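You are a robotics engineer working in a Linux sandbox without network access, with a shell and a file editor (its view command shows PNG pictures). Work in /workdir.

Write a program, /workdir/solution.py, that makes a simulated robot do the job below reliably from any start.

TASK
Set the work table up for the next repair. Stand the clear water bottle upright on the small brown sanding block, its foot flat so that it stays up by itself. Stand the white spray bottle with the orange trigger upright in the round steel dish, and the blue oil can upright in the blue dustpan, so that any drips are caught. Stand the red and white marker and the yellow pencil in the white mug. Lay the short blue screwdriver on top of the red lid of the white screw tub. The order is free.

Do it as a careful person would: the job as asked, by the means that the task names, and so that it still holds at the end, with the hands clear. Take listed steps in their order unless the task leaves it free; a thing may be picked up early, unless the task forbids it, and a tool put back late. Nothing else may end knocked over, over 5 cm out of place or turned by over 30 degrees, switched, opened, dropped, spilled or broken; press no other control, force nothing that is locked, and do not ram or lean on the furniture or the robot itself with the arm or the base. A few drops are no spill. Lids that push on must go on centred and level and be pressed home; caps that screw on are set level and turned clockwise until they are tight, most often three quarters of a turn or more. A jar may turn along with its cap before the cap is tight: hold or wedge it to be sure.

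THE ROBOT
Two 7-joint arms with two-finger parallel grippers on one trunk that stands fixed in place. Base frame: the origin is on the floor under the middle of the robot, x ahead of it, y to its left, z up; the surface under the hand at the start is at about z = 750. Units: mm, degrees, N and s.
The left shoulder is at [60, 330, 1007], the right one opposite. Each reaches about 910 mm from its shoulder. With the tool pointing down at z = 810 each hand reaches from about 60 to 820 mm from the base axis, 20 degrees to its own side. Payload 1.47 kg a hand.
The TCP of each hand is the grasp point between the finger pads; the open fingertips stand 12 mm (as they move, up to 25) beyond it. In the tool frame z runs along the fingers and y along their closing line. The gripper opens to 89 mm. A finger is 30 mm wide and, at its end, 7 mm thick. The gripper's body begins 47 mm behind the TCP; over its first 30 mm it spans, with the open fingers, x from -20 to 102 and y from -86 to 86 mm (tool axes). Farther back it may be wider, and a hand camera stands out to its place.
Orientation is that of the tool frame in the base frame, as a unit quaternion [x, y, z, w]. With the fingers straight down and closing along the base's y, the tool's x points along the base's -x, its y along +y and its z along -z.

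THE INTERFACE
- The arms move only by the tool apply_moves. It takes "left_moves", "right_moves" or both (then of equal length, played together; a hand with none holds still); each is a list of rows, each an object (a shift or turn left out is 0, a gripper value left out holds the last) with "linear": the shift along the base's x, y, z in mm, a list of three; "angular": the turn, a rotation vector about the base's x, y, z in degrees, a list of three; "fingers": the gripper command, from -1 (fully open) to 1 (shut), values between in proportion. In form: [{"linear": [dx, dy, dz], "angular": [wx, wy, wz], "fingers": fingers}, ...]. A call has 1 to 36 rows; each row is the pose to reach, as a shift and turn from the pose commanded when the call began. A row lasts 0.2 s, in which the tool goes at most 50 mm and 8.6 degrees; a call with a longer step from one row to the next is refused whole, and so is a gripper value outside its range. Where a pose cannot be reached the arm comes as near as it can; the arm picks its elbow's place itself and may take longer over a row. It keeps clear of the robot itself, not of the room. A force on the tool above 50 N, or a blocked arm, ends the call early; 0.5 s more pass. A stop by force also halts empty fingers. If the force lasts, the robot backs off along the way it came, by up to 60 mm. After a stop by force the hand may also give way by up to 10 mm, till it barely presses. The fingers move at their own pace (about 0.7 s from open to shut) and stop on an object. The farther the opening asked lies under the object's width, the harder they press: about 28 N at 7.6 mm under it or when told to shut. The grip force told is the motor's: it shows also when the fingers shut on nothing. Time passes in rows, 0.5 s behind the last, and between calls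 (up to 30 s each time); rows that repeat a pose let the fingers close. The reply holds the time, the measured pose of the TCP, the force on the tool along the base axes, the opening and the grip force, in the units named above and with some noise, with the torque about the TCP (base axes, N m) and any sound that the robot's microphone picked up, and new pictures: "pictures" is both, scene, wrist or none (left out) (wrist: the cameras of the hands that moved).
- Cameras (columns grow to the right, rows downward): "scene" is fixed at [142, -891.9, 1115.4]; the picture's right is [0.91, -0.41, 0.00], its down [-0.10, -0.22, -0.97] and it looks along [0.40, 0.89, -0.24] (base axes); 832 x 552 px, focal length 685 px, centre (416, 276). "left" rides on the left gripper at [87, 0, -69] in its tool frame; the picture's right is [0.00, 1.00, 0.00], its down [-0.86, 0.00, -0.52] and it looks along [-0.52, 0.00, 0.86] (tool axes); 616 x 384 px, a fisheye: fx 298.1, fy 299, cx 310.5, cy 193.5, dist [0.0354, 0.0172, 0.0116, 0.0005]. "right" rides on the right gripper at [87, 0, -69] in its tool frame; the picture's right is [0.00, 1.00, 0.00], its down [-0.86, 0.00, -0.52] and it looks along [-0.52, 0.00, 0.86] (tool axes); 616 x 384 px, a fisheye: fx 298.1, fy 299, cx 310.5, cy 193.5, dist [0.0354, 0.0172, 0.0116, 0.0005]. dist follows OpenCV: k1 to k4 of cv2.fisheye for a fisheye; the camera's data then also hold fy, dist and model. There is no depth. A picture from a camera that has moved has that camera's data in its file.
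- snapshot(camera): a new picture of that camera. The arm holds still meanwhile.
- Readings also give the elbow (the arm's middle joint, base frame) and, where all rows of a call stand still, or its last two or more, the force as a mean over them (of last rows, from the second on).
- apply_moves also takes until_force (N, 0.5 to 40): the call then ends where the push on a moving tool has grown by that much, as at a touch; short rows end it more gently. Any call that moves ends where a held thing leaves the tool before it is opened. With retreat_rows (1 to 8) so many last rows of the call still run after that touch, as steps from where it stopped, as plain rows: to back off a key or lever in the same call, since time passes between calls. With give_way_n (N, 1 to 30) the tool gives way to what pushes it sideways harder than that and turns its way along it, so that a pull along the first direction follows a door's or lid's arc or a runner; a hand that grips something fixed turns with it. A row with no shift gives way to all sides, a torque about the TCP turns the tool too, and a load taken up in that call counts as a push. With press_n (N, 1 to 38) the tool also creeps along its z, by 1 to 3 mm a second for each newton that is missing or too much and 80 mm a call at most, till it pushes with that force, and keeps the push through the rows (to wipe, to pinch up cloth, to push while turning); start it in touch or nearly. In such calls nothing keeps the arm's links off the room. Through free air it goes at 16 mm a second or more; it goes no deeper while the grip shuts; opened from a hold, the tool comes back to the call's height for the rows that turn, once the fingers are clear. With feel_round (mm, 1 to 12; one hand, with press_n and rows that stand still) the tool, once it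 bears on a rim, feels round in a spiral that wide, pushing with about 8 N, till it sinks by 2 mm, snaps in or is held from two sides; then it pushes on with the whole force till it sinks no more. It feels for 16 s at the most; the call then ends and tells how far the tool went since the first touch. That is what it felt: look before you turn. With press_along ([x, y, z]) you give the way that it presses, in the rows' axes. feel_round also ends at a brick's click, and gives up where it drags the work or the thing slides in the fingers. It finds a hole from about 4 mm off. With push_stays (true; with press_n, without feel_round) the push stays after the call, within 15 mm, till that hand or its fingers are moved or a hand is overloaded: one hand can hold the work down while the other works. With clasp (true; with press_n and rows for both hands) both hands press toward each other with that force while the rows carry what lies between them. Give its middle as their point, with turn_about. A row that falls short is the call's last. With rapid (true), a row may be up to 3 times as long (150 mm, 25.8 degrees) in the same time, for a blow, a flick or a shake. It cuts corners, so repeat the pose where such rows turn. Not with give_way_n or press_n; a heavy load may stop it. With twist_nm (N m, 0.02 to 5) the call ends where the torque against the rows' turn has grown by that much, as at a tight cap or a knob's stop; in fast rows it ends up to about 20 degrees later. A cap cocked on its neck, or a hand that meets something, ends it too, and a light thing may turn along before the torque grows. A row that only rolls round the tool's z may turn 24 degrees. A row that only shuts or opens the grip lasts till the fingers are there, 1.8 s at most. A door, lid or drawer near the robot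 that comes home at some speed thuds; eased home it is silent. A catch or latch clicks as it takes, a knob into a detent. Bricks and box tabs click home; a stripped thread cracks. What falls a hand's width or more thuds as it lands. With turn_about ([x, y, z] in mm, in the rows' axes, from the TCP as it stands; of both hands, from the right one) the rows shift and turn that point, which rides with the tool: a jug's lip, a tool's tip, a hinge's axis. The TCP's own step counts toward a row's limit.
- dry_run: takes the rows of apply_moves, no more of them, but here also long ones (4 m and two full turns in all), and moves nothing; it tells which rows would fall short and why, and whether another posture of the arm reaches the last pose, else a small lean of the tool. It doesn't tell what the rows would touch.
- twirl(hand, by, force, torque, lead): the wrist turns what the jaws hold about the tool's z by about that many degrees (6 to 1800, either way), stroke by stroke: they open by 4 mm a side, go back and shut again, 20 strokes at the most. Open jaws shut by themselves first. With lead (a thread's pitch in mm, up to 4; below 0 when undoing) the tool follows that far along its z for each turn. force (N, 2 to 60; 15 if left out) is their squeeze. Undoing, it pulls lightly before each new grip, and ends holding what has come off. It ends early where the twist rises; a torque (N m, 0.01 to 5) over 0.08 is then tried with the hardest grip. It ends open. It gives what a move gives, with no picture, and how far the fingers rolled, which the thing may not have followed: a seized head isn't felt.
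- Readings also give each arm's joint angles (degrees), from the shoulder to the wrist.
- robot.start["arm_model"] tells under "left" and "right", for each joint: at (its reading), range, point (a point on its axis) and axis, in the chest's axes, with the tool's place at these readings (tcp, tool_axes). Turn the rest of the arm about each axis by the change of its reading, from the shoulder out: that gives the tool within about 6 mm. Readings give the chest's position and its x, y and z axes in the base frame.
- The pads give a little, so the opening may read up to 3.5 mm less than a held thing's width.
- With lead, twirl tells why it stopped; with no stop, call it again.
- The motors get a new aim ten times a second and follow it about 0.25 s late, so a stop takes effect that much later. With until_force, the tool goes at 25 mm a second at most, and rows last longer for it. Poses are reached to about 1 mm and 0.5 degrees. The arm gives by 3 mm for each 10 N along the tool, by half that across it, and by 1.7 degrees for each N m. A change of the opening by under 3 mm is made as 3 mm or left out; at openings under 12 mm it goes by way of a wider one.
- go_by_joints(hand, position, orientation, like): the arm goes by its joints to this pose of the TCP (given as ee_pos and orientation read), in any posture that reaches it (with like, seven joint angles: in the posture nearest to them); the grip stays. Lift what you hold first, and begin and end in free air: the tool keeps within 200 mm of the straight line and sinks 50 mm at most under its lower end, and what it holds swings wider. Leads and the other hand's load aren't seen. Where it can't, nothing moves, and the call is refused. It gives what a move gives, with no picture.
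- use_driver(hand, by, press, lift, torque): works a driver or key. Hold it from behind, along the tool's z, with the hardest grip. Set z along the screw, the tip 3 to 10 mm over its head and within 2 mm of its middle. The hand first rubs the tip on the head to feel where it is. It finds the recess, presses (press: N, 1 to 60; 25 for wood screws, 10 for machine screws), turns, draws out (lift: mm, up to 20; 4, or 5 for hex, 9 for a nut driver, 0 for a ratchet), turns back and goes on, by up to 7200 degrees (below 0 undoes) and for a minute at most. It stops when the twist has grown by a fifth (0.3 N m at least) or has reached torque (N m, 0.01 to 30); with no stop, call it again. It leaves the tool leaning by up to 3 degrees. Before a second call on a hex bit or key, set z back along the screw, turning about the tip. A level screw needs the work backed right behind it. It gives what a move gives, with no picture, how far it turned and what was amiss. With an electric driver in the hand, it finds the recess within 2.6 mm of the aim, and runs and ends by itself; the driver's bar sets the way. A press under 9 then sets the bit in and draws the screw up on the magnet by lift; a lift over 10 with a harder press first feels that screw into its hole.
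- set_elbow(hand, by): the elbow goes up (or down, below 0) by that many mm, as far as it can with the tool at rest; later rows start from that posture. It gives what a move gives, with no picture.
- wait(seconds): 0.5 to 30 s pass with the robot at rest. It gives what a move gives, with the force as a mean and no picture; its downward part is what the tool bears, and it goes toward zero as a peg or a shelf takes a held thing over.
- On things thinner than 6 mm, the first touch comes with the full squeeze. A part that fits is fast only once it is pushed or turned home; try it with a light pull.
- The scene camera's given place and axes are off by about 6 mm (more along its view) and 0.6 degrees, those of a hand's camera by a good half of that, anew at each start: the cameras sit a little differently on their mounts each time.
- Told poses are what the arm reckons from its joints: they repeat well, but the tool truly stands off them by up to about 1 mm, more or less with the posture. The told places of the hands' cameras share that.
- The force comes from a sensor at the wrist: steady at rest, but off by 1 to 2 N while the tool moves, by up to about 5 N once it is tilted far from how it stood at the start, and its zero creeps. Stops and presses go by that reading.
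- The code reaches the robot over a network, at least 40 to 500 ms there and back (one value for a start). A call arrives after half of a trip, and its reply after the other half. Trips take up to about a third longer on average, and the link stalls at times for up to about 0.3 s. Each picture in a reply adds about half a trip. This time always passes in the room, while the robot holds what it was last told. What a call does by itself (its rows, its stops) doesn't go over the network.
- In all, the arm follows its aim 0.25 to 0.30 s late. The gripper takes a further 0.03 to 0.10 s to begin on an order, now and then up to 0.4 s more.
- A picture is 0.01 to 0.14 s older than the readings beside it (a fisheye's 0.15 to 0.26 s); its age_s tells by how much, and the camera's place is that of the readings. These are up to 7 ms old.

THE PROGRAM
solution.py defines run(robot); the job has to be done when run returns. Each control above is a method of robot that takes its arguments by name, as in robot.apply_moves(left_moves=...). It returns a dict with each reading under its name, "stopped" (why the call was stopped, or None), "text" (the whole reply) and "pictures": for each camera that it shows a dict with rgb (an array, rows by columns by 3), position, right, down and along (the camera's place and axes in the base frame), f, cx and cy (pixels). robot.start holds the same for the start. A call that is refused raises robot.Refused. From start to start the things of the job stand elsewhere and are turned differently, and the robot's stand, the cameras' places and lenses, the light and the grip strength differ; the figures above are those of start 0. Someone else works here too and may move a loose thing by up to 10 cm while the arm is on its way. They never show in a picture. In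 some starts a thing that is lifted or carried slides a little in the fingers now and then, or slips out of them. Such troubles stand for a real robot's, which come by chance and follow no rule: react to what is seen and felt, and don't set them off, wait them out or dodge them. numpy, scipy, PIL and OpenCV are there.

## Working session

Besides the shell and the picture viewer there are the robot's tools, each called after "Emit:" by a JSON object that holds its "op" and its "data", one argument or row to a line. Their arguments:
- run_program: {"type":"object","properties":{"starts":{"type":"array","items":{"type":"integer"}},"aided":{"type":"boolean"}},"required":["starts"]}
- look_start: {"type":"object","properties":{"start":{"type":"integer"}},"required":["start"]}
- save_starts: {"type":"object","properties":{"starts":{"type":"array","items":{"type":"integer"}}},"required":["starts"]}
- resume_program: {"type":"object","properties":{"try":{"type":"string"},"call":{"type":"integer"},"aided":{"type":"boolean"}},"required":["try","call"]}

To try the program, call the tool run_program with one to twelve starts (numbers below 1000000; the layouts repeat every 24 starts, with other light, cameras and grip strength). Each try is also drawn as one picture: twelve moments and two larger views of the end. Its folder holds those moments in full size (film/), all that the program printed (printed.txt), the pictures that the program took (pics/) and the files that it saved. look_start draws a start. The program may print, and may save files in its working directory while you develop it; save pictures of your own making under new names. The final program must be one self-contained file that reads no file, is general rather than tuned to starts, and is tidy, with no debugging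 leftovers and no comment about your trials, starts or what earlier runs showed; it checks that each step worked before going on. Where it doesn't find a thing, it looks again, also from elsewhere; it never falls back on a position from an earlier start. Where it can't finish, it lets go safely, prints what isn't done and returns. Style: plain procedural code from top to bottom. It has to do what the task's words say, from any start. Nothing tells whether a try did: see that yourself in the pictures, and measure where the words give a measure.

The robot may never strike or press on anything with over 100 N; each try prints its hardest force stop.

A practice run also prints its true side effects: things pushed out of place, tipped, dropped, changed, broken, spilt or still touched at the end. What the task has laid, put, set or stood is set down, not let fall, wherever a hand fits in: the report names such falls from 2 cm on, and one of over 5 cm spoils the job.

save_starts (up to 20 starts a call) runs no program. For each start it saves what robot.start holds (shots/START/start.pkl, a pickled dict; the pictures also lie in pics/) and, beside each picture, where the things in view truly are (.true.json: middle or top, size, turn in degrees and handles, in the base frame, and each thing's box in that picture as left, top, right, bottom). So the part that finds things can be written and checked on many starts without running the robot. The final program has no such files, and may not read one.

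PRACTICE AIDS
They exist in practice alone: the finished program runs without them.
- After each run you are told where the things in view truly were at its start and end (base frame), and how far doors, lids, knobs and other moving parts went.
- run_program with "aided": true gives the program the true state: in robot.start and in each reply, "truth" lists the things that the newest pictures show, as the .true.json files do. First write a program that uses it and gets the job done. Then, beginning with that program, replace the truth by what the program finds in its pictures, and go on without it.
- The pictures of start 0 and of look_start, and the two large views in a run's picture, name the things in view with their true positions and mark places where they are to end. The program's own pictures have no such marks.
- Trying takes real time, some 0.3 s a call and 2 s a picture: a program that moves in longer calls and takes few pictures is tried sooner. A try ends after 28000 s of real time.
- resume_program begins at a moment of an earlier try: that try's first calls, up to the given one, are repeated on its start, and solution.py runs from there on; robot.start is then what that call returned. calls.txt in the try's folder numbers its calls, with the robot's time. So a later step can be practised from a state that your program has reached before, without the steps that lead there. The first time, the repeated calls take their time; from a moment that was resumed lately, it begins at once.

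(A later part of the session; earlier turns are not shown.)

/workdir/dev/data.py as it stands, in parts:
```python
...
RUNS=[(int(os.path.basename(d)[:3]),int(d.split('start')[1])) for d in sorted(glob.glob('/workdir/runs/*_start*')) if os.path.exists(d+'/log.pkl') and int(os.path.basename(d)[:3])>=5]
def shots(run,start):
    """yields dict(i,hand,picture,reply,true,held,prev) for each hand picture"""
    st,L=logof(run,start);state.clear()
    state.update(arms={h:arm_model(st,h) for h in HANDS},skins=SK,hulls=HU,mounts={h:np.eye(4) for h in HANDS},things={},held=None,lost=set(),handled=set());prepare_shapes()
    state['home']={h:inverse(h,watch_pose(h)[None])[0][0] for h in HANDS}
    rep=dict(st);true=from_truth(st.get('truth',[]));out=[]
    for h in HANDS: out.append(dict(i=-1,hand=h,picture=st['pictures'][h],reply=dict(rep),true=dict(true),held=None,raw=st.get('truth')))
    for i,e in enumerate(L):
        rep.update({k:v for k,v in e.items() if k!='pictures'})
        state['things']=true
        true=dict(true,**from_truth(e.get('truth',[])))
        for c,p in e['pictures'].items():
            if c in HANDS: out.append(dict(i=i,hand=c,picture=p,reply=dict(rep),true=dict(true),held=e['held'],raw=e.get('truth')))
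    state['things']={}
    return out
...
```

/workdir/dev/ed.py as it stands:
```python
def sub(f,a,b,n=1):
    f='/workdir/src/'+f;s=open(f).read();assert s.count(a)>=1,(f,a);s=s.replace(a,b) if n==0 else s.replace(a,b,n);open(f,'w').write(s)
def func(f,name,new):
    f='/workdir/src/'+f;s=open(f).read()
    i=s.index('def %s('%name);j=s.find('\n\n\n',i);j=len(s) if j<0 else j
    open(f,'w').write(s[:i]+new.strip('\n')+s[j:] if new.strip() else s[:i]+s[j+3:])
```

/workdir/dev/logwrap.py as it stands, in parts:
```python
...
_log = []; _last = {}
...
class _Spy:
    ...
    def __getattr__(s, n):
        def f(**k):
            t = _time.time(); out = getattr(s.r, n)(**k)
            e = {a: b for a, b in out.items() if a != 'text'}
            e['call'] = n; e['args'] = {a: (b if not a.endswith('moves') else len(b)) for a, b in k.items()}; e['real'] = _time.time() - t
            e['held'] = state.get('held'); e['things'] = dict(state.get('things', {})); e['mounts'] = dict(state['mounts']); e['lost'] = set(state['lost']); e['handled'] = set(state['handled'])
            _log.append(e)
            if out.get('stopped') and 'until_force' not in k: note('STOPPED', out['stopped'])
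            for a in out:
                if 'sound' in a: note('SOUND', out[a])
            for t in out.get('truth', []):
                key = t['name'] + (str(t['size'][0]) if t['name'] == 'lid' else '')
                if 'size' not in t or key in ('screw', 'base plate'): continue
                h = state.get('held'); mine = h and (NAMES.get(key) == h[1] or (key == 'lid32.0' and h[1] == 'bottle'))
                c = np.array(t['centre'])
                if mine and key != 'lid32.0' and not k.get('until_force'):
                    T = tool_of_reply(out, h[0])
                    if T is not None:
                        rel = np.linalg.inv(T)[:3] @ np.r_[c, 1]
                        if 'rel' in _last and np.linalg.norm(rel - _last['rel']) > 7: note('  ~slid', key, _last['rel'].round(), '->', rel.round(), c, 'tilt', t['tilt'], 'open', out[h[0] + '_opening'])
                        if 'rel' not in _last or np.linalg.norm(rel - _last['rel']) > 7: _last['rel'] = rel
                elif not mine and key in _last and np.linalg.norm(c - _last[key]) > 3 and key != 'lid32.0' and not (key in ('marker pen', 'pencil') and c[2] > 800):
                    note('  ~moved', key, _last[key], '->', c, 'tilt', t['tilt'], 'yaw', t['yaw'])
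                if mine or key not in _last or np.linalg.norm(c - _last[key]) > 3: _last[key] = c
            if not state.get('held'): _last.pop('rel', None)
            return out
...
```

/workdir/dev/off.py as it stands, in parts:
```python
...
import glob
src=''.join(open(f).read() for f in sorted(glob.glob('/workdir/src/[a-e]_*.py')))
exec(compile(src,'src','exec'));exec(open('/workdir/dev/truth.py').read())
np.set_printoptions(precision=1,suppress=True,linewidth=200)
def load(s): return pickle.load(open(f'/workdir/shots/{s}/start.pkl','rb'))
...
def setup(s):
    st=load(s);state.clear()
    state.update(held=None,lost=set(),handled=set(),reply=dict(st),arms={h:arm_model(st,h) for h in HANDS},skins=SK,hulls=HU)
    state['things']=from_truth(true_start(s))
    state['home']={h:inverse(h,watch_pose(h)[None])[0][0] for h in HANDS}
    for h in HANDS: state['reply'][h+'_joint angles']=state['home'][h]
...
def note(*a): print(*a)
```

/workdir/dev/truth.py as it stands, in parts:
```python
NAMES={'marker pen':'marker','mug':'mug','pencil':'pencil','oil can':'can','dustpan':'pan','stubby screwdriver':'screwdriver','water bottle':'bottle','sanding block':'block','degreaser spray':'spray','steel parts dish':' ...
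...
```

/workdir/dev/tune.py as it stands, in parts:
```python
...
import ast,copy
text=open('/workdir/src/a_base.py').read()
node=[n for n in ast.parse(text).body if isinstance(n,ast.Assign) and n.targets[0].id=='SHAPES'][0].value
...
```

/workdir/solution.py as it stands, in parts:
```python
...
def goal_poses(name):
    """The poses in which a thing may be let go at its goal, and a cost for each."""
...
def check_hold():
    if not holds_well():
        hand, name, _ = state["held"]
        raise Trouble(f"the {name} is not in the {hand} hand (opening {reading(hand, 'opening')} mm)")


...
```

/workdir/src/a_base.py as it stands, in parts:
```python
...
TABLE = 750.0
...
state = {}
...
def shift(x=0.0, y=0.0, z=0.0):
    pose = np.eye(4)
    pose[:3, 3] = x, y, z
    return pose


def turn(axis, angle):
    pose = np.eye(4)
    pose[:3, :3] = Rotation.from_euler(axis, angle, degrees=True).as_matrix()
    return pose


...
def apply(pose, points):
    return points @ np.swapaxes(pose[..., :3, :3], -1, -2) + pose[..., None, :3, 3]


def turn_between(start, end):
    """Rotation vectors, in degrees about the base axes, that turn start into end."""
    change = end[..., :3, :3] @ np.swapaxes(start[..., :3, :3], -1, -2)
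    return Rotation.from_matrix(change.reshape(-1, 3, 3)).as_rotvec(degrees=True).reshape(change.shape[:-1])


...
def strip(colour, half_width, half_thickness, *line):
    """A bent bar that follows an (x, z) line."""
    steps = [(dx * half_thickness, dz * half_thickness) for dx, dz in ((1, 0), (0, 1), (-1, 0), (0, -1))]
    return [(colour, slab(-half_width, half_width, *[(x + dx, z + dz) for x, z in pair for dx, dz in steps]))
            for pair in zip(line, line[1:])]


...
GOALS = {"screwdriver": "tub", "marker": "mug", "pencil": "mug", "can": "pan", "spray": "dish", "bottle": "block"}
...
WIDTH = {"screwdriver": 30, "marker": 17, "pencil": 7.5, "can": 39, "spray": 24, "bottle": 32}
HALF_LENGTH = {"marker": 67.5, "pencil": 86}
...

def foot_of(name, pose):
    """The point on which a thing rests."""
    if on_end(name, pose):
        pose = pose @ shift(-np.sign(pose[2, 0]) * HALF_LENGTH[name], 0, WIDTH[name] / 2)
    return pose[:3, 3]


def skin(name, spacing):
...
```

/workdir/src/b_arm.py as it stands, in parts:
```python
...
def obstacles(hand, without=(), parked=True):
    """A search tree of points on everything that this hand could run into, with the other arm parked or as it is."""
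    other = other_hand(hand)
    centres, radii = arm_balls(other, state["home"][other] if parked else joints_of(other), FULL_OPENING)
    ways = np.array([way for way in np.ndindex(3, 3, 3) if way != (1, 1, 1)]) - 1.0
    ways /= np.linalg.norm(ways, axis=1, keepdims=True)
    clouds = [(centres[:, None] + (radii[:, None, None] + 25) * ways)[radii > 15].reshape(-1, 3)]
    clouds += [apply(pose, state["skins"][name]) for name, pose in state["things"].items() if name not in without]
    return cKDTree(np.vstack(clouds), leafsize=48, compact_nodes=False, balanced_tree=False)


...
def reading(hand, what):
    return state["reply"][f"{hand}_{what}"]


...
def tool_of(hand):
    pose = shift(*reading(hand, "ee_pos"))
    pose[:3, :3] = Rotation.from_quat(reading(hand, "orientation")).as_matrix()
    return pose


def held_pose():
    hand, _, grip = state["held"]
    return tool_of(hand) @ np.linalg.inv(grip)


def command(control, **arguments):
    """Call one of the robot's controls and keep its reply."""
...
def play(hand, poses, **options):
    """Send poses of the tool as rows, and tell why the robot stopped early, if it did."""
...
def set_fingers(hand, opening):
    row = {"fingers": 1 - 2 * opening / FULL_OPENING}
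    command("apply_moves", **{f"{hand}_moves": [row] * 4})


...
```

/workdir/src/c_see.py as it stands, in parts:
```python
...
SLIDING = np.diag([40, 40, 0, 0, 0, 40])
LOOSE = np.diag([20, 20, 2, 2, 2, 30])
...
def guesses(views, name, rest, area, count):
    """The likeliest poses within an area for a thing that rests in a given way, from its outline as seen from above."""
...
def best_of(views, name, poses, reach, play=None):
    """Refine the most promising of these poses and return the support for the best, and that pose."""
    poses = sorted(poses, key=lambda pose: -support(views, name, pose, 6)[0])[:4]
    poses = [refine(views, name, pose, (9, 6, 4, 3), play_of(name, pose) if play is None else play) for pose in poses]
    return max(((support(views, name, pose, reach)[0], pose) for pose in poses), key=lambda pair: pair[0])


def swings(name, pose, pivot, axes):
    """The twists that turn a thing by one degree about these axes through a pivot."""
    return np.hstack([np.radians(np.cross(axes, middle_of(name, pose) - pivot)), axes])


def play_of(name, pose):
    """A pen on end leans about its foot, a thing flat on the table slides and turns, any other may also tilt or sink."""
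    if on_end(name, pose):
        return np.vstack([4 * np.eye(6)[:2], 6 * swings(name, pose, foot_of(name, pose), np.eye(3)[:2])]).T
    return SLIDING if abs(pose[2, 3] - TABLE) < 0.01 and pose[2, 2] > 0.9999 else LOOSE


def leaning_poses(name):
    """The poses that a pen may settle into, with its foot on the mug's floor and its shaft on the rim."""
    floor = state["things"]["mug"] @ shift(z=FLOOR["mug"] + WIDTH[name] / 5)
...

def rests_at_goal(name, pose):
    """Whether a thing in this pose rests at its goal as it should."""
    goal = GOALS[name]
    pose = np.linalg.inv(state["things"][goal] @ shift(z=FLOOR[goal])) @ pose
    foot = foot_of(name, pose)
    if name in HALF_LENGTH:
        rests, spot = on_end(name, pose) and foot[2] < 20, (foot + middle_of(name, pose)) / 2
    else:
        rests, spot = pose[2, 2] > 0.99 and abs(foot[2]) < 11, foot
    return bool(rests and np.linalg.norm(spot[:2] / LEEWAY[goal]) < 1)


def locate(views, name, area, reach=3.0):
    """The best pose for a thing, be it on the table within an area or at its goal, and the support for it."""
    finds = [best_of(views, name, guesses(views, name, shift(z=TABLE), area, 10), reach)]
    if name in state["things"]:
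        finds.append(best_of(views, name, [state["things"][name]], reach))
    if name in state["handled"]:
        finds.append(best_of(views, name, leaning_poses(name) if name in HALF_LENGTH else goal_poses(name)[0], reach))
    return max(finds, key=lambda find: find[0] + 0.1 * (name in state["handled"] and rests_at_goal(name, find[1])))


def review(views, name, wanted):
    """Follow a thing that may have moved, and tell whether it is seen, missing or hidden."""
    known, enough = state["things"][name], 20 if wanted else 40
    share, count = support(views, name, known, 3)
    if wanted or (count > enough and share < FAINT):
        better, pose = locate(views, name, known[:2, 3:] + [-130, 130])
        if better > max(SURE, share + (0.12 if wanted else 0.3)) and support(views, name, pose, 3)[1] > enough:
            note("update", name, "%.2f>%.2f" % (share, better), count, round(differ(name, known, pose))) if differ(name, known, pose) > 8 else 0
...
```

```bash
cd /workdir/dev; cat > t1.py <<'E'
from data import *
for r,s in RUNS:
    if r<7: continue
    st,L=pickle.load(open(glob.glob(f'/workdir/runs/{r:03d}_start{s}')[0]+'/log.pkl','rb'))
    for i,e in enumerate(L[:-2]):
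        if i and not L[i-1]['held'] and e['held'] and e['held'][1]=='spray':
            h,n,g=e['held'];j=i
            while j<len(L)-1 and L[j]['held']: j+=1
            rel=[]
            for x in L[i-1:j]:
                t=[t for t in x.get('truth',[]) if NAMES.get(t['name'])==n]
                if t and h+'_ee_pos' in x:
                    T=shift(*x[h+'_ee_pos']);T[:3,:3]=Rotation.from_quat(x[h+'_orientation']).as_matrix()
                    rel.append((np.linalg.inv(T)@np.r_[t[0]['centre'],1])[:3])
            rel=np.array(rel);dz=rel[:,2]-rel[0,2]
            if dz.max()>2.5 or len(sys.argv)>1: print(r,s,i,h[0],'F',L[i-1][h+'_grasp_force'],e[h+'_grasp_force'],'open',L[i-1][h+'_opening'],e[h+'_opening'],'fz',L[i-1][h+'_ft_force'][2],e[h+'_ft_force'][2],'rel0',rel[0],'dz',dz.round(),'yaw %.0f tilt %.0f'%tuple(Rotation.from_matrix(g[:3,:3]@turn('x',180)[:3,:3]).as_euler('ZYX',degrees=True)[:2]))
            else: print('ok',s,L[i-1][h+'_grasp_force'],e[h+'_ft_force'][2],end='; ')
E
python t1.py
```

```text
ok 10 27.4 -7.8; ok 11 28.3 -7.8; ok 12 27.5 -8.0; ok 13 28.2 -8.1; ok 14 28.1 -8.0; ok 15 25.6 -8.2; ok 16 24.8 -7.7; 7 17 156 l F 27.8 28.1 open 24.1 24.1 fz 0.1 -4.6 rel0 [  0.3  -0.3 120.1] dz [ 0. 25. 26. 25. 26. 26. 28.] yaw 180 tilt 0
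ok 18 27.8 -8.0; ok 19 27.9 -8.7; ok 8 27.6 -8.5; 7 9 127 l F 27.5 27.8 open 23.9 23.9 fz -0.1 -0.4 rel0 [ -0.2   0.8 120.1] dz [ 0. 28. 27. 27. 28. 28. 30.] yaw -0 tilt 0
ok 20 25.6 -8.2; ok 21 26.6 -7.7; ok 22 28.3 -7.3; ok 23 28.2 -7.9; ok 26 28.2 -8.1; ok 27 27.8 -8.7; ok 100 23.8 -8.4; ok 101 27.4 -7.8; ok 102 27.4 -8.0; ok 103 27.6 -8.0; ok 104 24.5 -8.0; ok 105 27.2 -8.0; 9 106 182 l F 28.0 27.8 open 24.1 24.1 fz 0.1 -8.1 rel0 [ -0.9  -1.1 119.3] dz [0. 0. 3. 4. 4. 4.] yaw 0 tilt 0
ok 107 22.8 -7.8; ok 108 27.1 -8.1; ok 109 27.7 -8.4; ok 110 27.6 -8.1; 9 111 209 l F 22.0 21.8 open 24.0 24.0 fz 0.8 -8.1 rel0 [ -0.3   1.6 119.8] dz [0. 0. 9. 9. 9. 8.] yaw 0 tilt 0
ok 112 27.4 -8.1; ok 113 27.2 -7.7; ok 114 28.0 -7.6; 10 115 224 l F 20.7 20.6 open 24.0 24.0 fz 0.1 -7.7 rel0 [  1.1   0.7 120.6] dz [ 0. -0.  4.  4.  9.  9.] yaw 180 tilt 0
ok 116 27.7 -8.0; 10 117 160 l F 27.7 28.2 open 24.0 24.0 fz 0.4 -7.8 rel0 [ -2.3   0.8 121. ] dz [0. 7. 6. 7. 7. 7.] yaw 0 tilt 0
10 118 192 l F 28.3 27.1 open 24.1 24.1 fz 0.4 -2.0 rel0 [  1.2  -0.1 120.3] dz [ 0. 26. 26.] yaw 180 tilt 0
ok 118 28.1 -7.8; ok 127 22.0 -8.0; ok 119 25.0 -7.9; ok 120 27.6 -8.1; ok 121 28.2 -8.0; 11 122 153 l F 24.1 23.9 open 23.9 23.9 fz 0.1 -8.1 rel0 [  1.1   0.4 120.4] dz [0. 3. 2. 3. 2. 3. 3.] yaw 180 tilt 0
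ok 123 28.2 -7.6; ok 124 24.1 -8.0; ok 125 27.8 -8.1; 11 126 187 l F 27.6 28.0 open 24.1 24.1 fz 0.3 -1.7 rel0 [ -0.9  -0.2 120.2] dz [ 0. 21. 20.] yaw 0 tilt 0
11 126 205 l F 28.0 28.1 open 24.1 24.1 fz 0.2 -3.0 rel0 [ -0.8  -0.4 121.6] dz [ 0. 26. 26.] yaw 0 tilt 0
ok 126 27.6 -8.0; 11 128 184 l F 28.4 28.1 open 24.1 24.1 fz -0.3 0.5 rel0 [  2.8  -0.6 119.8] dz [ 0. 25. 25.] yaw 180 tilt 0
11 128 202 l F 27.0 27.6 open 24.1 24.1 fz 0.0 -8.4 rel0 [  2.6   0.4 123.6] dz [ 0. -0.  5.  5.  6.  5.  5.] yaw 180 tilt 0
ok 129 22.5 -7.4; 
```

```bash
cd /workdir/dev; python - <<'E'
from ed import *
C='c_see.py';A='a_base.py';B='b_arm.py'
func(A,'foot_of','''
def foot_of(name, pose):
    """The point on which a thing rests; that of a pen is its lower end."""
    if name in HALF_LENGTH:
        pose = pose @ shift(-np.copysign(HALF_LENGTH[name], pose[2, 0]), 0, WIDTH[name] / 2)
    return pose[:3, 3]
''')
func(C,'play_of','''
def play_of(name, pose):
    """A thing flat on the table slides and turns, a leaning pen swings about its foot, any other may tilt or sink."""
    if abs(pose[2, 3] - TABLE) < 0.01 and pose[2, 2] > 0.9999:
        return SLIDING
    if name in HALF_LENGTH:
        return np.vstack([4 * np.eye(6)[:2], 6 * swings(name, pose, foot_of(name, pose), np.eye(3))]).T
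    return LOOSE
''')
func(C,'locate','''
def locate(views, name, area, reach=3.0):
    """The best pose for a thing, be it on the table within an area or at its goal, and the support for it."""
    starts = [guesses(views, name, shift(z=TABLE), area, 10)]
    if name in state["things"]:
        starts.append([state["things"][name]])
    if name in state["handled"]:
        starts.append(leaning_poses(name) if name in HALF_LENGTH else goal_poses(name)[0])
    finds = [best_of(views, name, poses, reach) for poses in starts]
    share, pose = max(finds, key=lambda find: find[0] + 0.1 * (name in state["handled"] and rests_at_goal(name, find[1])))
    if name in state["fallen"] and name in HALF_LENGTH and share < 0.8:
        for rest in propped_poses(name):
            better, propped = best_of(views, name, guesses(views, name, rest, area, 6), reach)
            if better > share + 0.06:
                share, pose = better, propped
    return share, pose
''')
sub(C,'''def rests_at_goal(''','''def propped_poses(name):
    """The ways in which a dropped pen may rest with one end on the table and the other on something."""
    return [shift(z=TABLE + HALF_LENGTH[name] * np.sin(np.radians(abs(tilt)))) @ turn("y", tilt)
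            for tilt in (-12, 12, -32, 32, -52, 52) if tilt > 0 or name == "marker"]


def rests_at_goal(''')
sub(B,'''    clouds += [apply(pose, state["skins"][name]) for name, pose in state["things"].items() if name not in without]
    return cKDTree(np.vstack(clouds),''','''    clouds += [apply(pose, state["skins"][name]) for name, pose in state["things"].items() if name not in without]
    points = np.vstack(clouds)
    return cKDTree(points[points[:, 2] > TABLE + 4],''')
E
cat > inject.py <<'E'


import sys as _sys
_rng = np.random.default_rng(); _follow = follow
_DROPS = dict(DROPLIST)
def follow(hand, poses):
    name = state["held"] and state["held"][1]
    if name and _sys._getframe(1).f_code.co_name == 'bring' and _sys._getframe(2).f_code.co_name == 'deliver' and _DROPS.get(name, 0) > 0:
        _DROPS[name] -= 1
        k = int(len(poses) * _rng.uniform(0.25, 1.0)); k = min(k, len(poses) - 1)
        if k > 30: play(hand, poses[:k - 30])
        part = list(poses[max(k - 30, 0):k + 2]); start = tool_of(hand)
        rows = [{"linear": (p - start)[:3, 3].tolist(), "angular": turn_between(start, p).tolist()} for p in part]
        rows[-2]["fingers"] = 1 - 2 * (WIDTH[name] + 9) / 89
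        command("apply_moves", **{f"{hand}_moves": rows})
        command("wait", seconds=1); set_fingers(hand, 0)
        note("DROP", name, "%d/%d" % (k, len(poses)), (foot_of(name, held_pose()) - [0, 0, 750]).round(), "open", reading(hand, "opening"),
             [(t['centre'], t['tilt'], t['foot_top_z']) for t in _log[-1].get('truth', []) if NAMES.get(t['name']) == name])
        check_hold()
    _follow(hand, poses)
for _n in SKIP: GOALS.pop(_n)
E
cat > build.py <<'E'
import sys,glob
mode=sys.argv[1]
R=lambda f:open('/workdir/'+f).read()
s=''.join(open(p).read().rstrip('\n')+'\n\n\n' for p in sorted(glob.glob('/workdir/src/[a-e]_*.py'))).rstrip('\n')+'\n'
if mode!='final': s+='\n\n'+R('dev/truth.py')+R('dev/logwrap.py')
else: s=''.join(l for l in s.splitlines(True) if not l.strip().startswith('note('))
if mode=='inject': s+=R('dev/inject.py').replace('DROPLIST',sys.argv[2]).replace('SKIP',sys.argv[3])
compile(s,'solution','exec');open('/workdir/solution.py','w').write(s);print(mode,len(s.splitlines()),'lines')
E
sed -i "s/e\['handled'\] = set(state\['handled'\])/e['handled'] = set(state['handled']); e['more'] = {'fallen': set(state['fallen'])}/" logwrap.py
sed -i 's/handled=set(),/handled=set(),fallen=set(),/; s/handled=set());/handled=set(),fallen=set());/' off.py data.py
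python build.py inject "marker=3,pencil=3" "('screwdriver','can','spray','bottle')"
```

```text
inject 1474 lines
```

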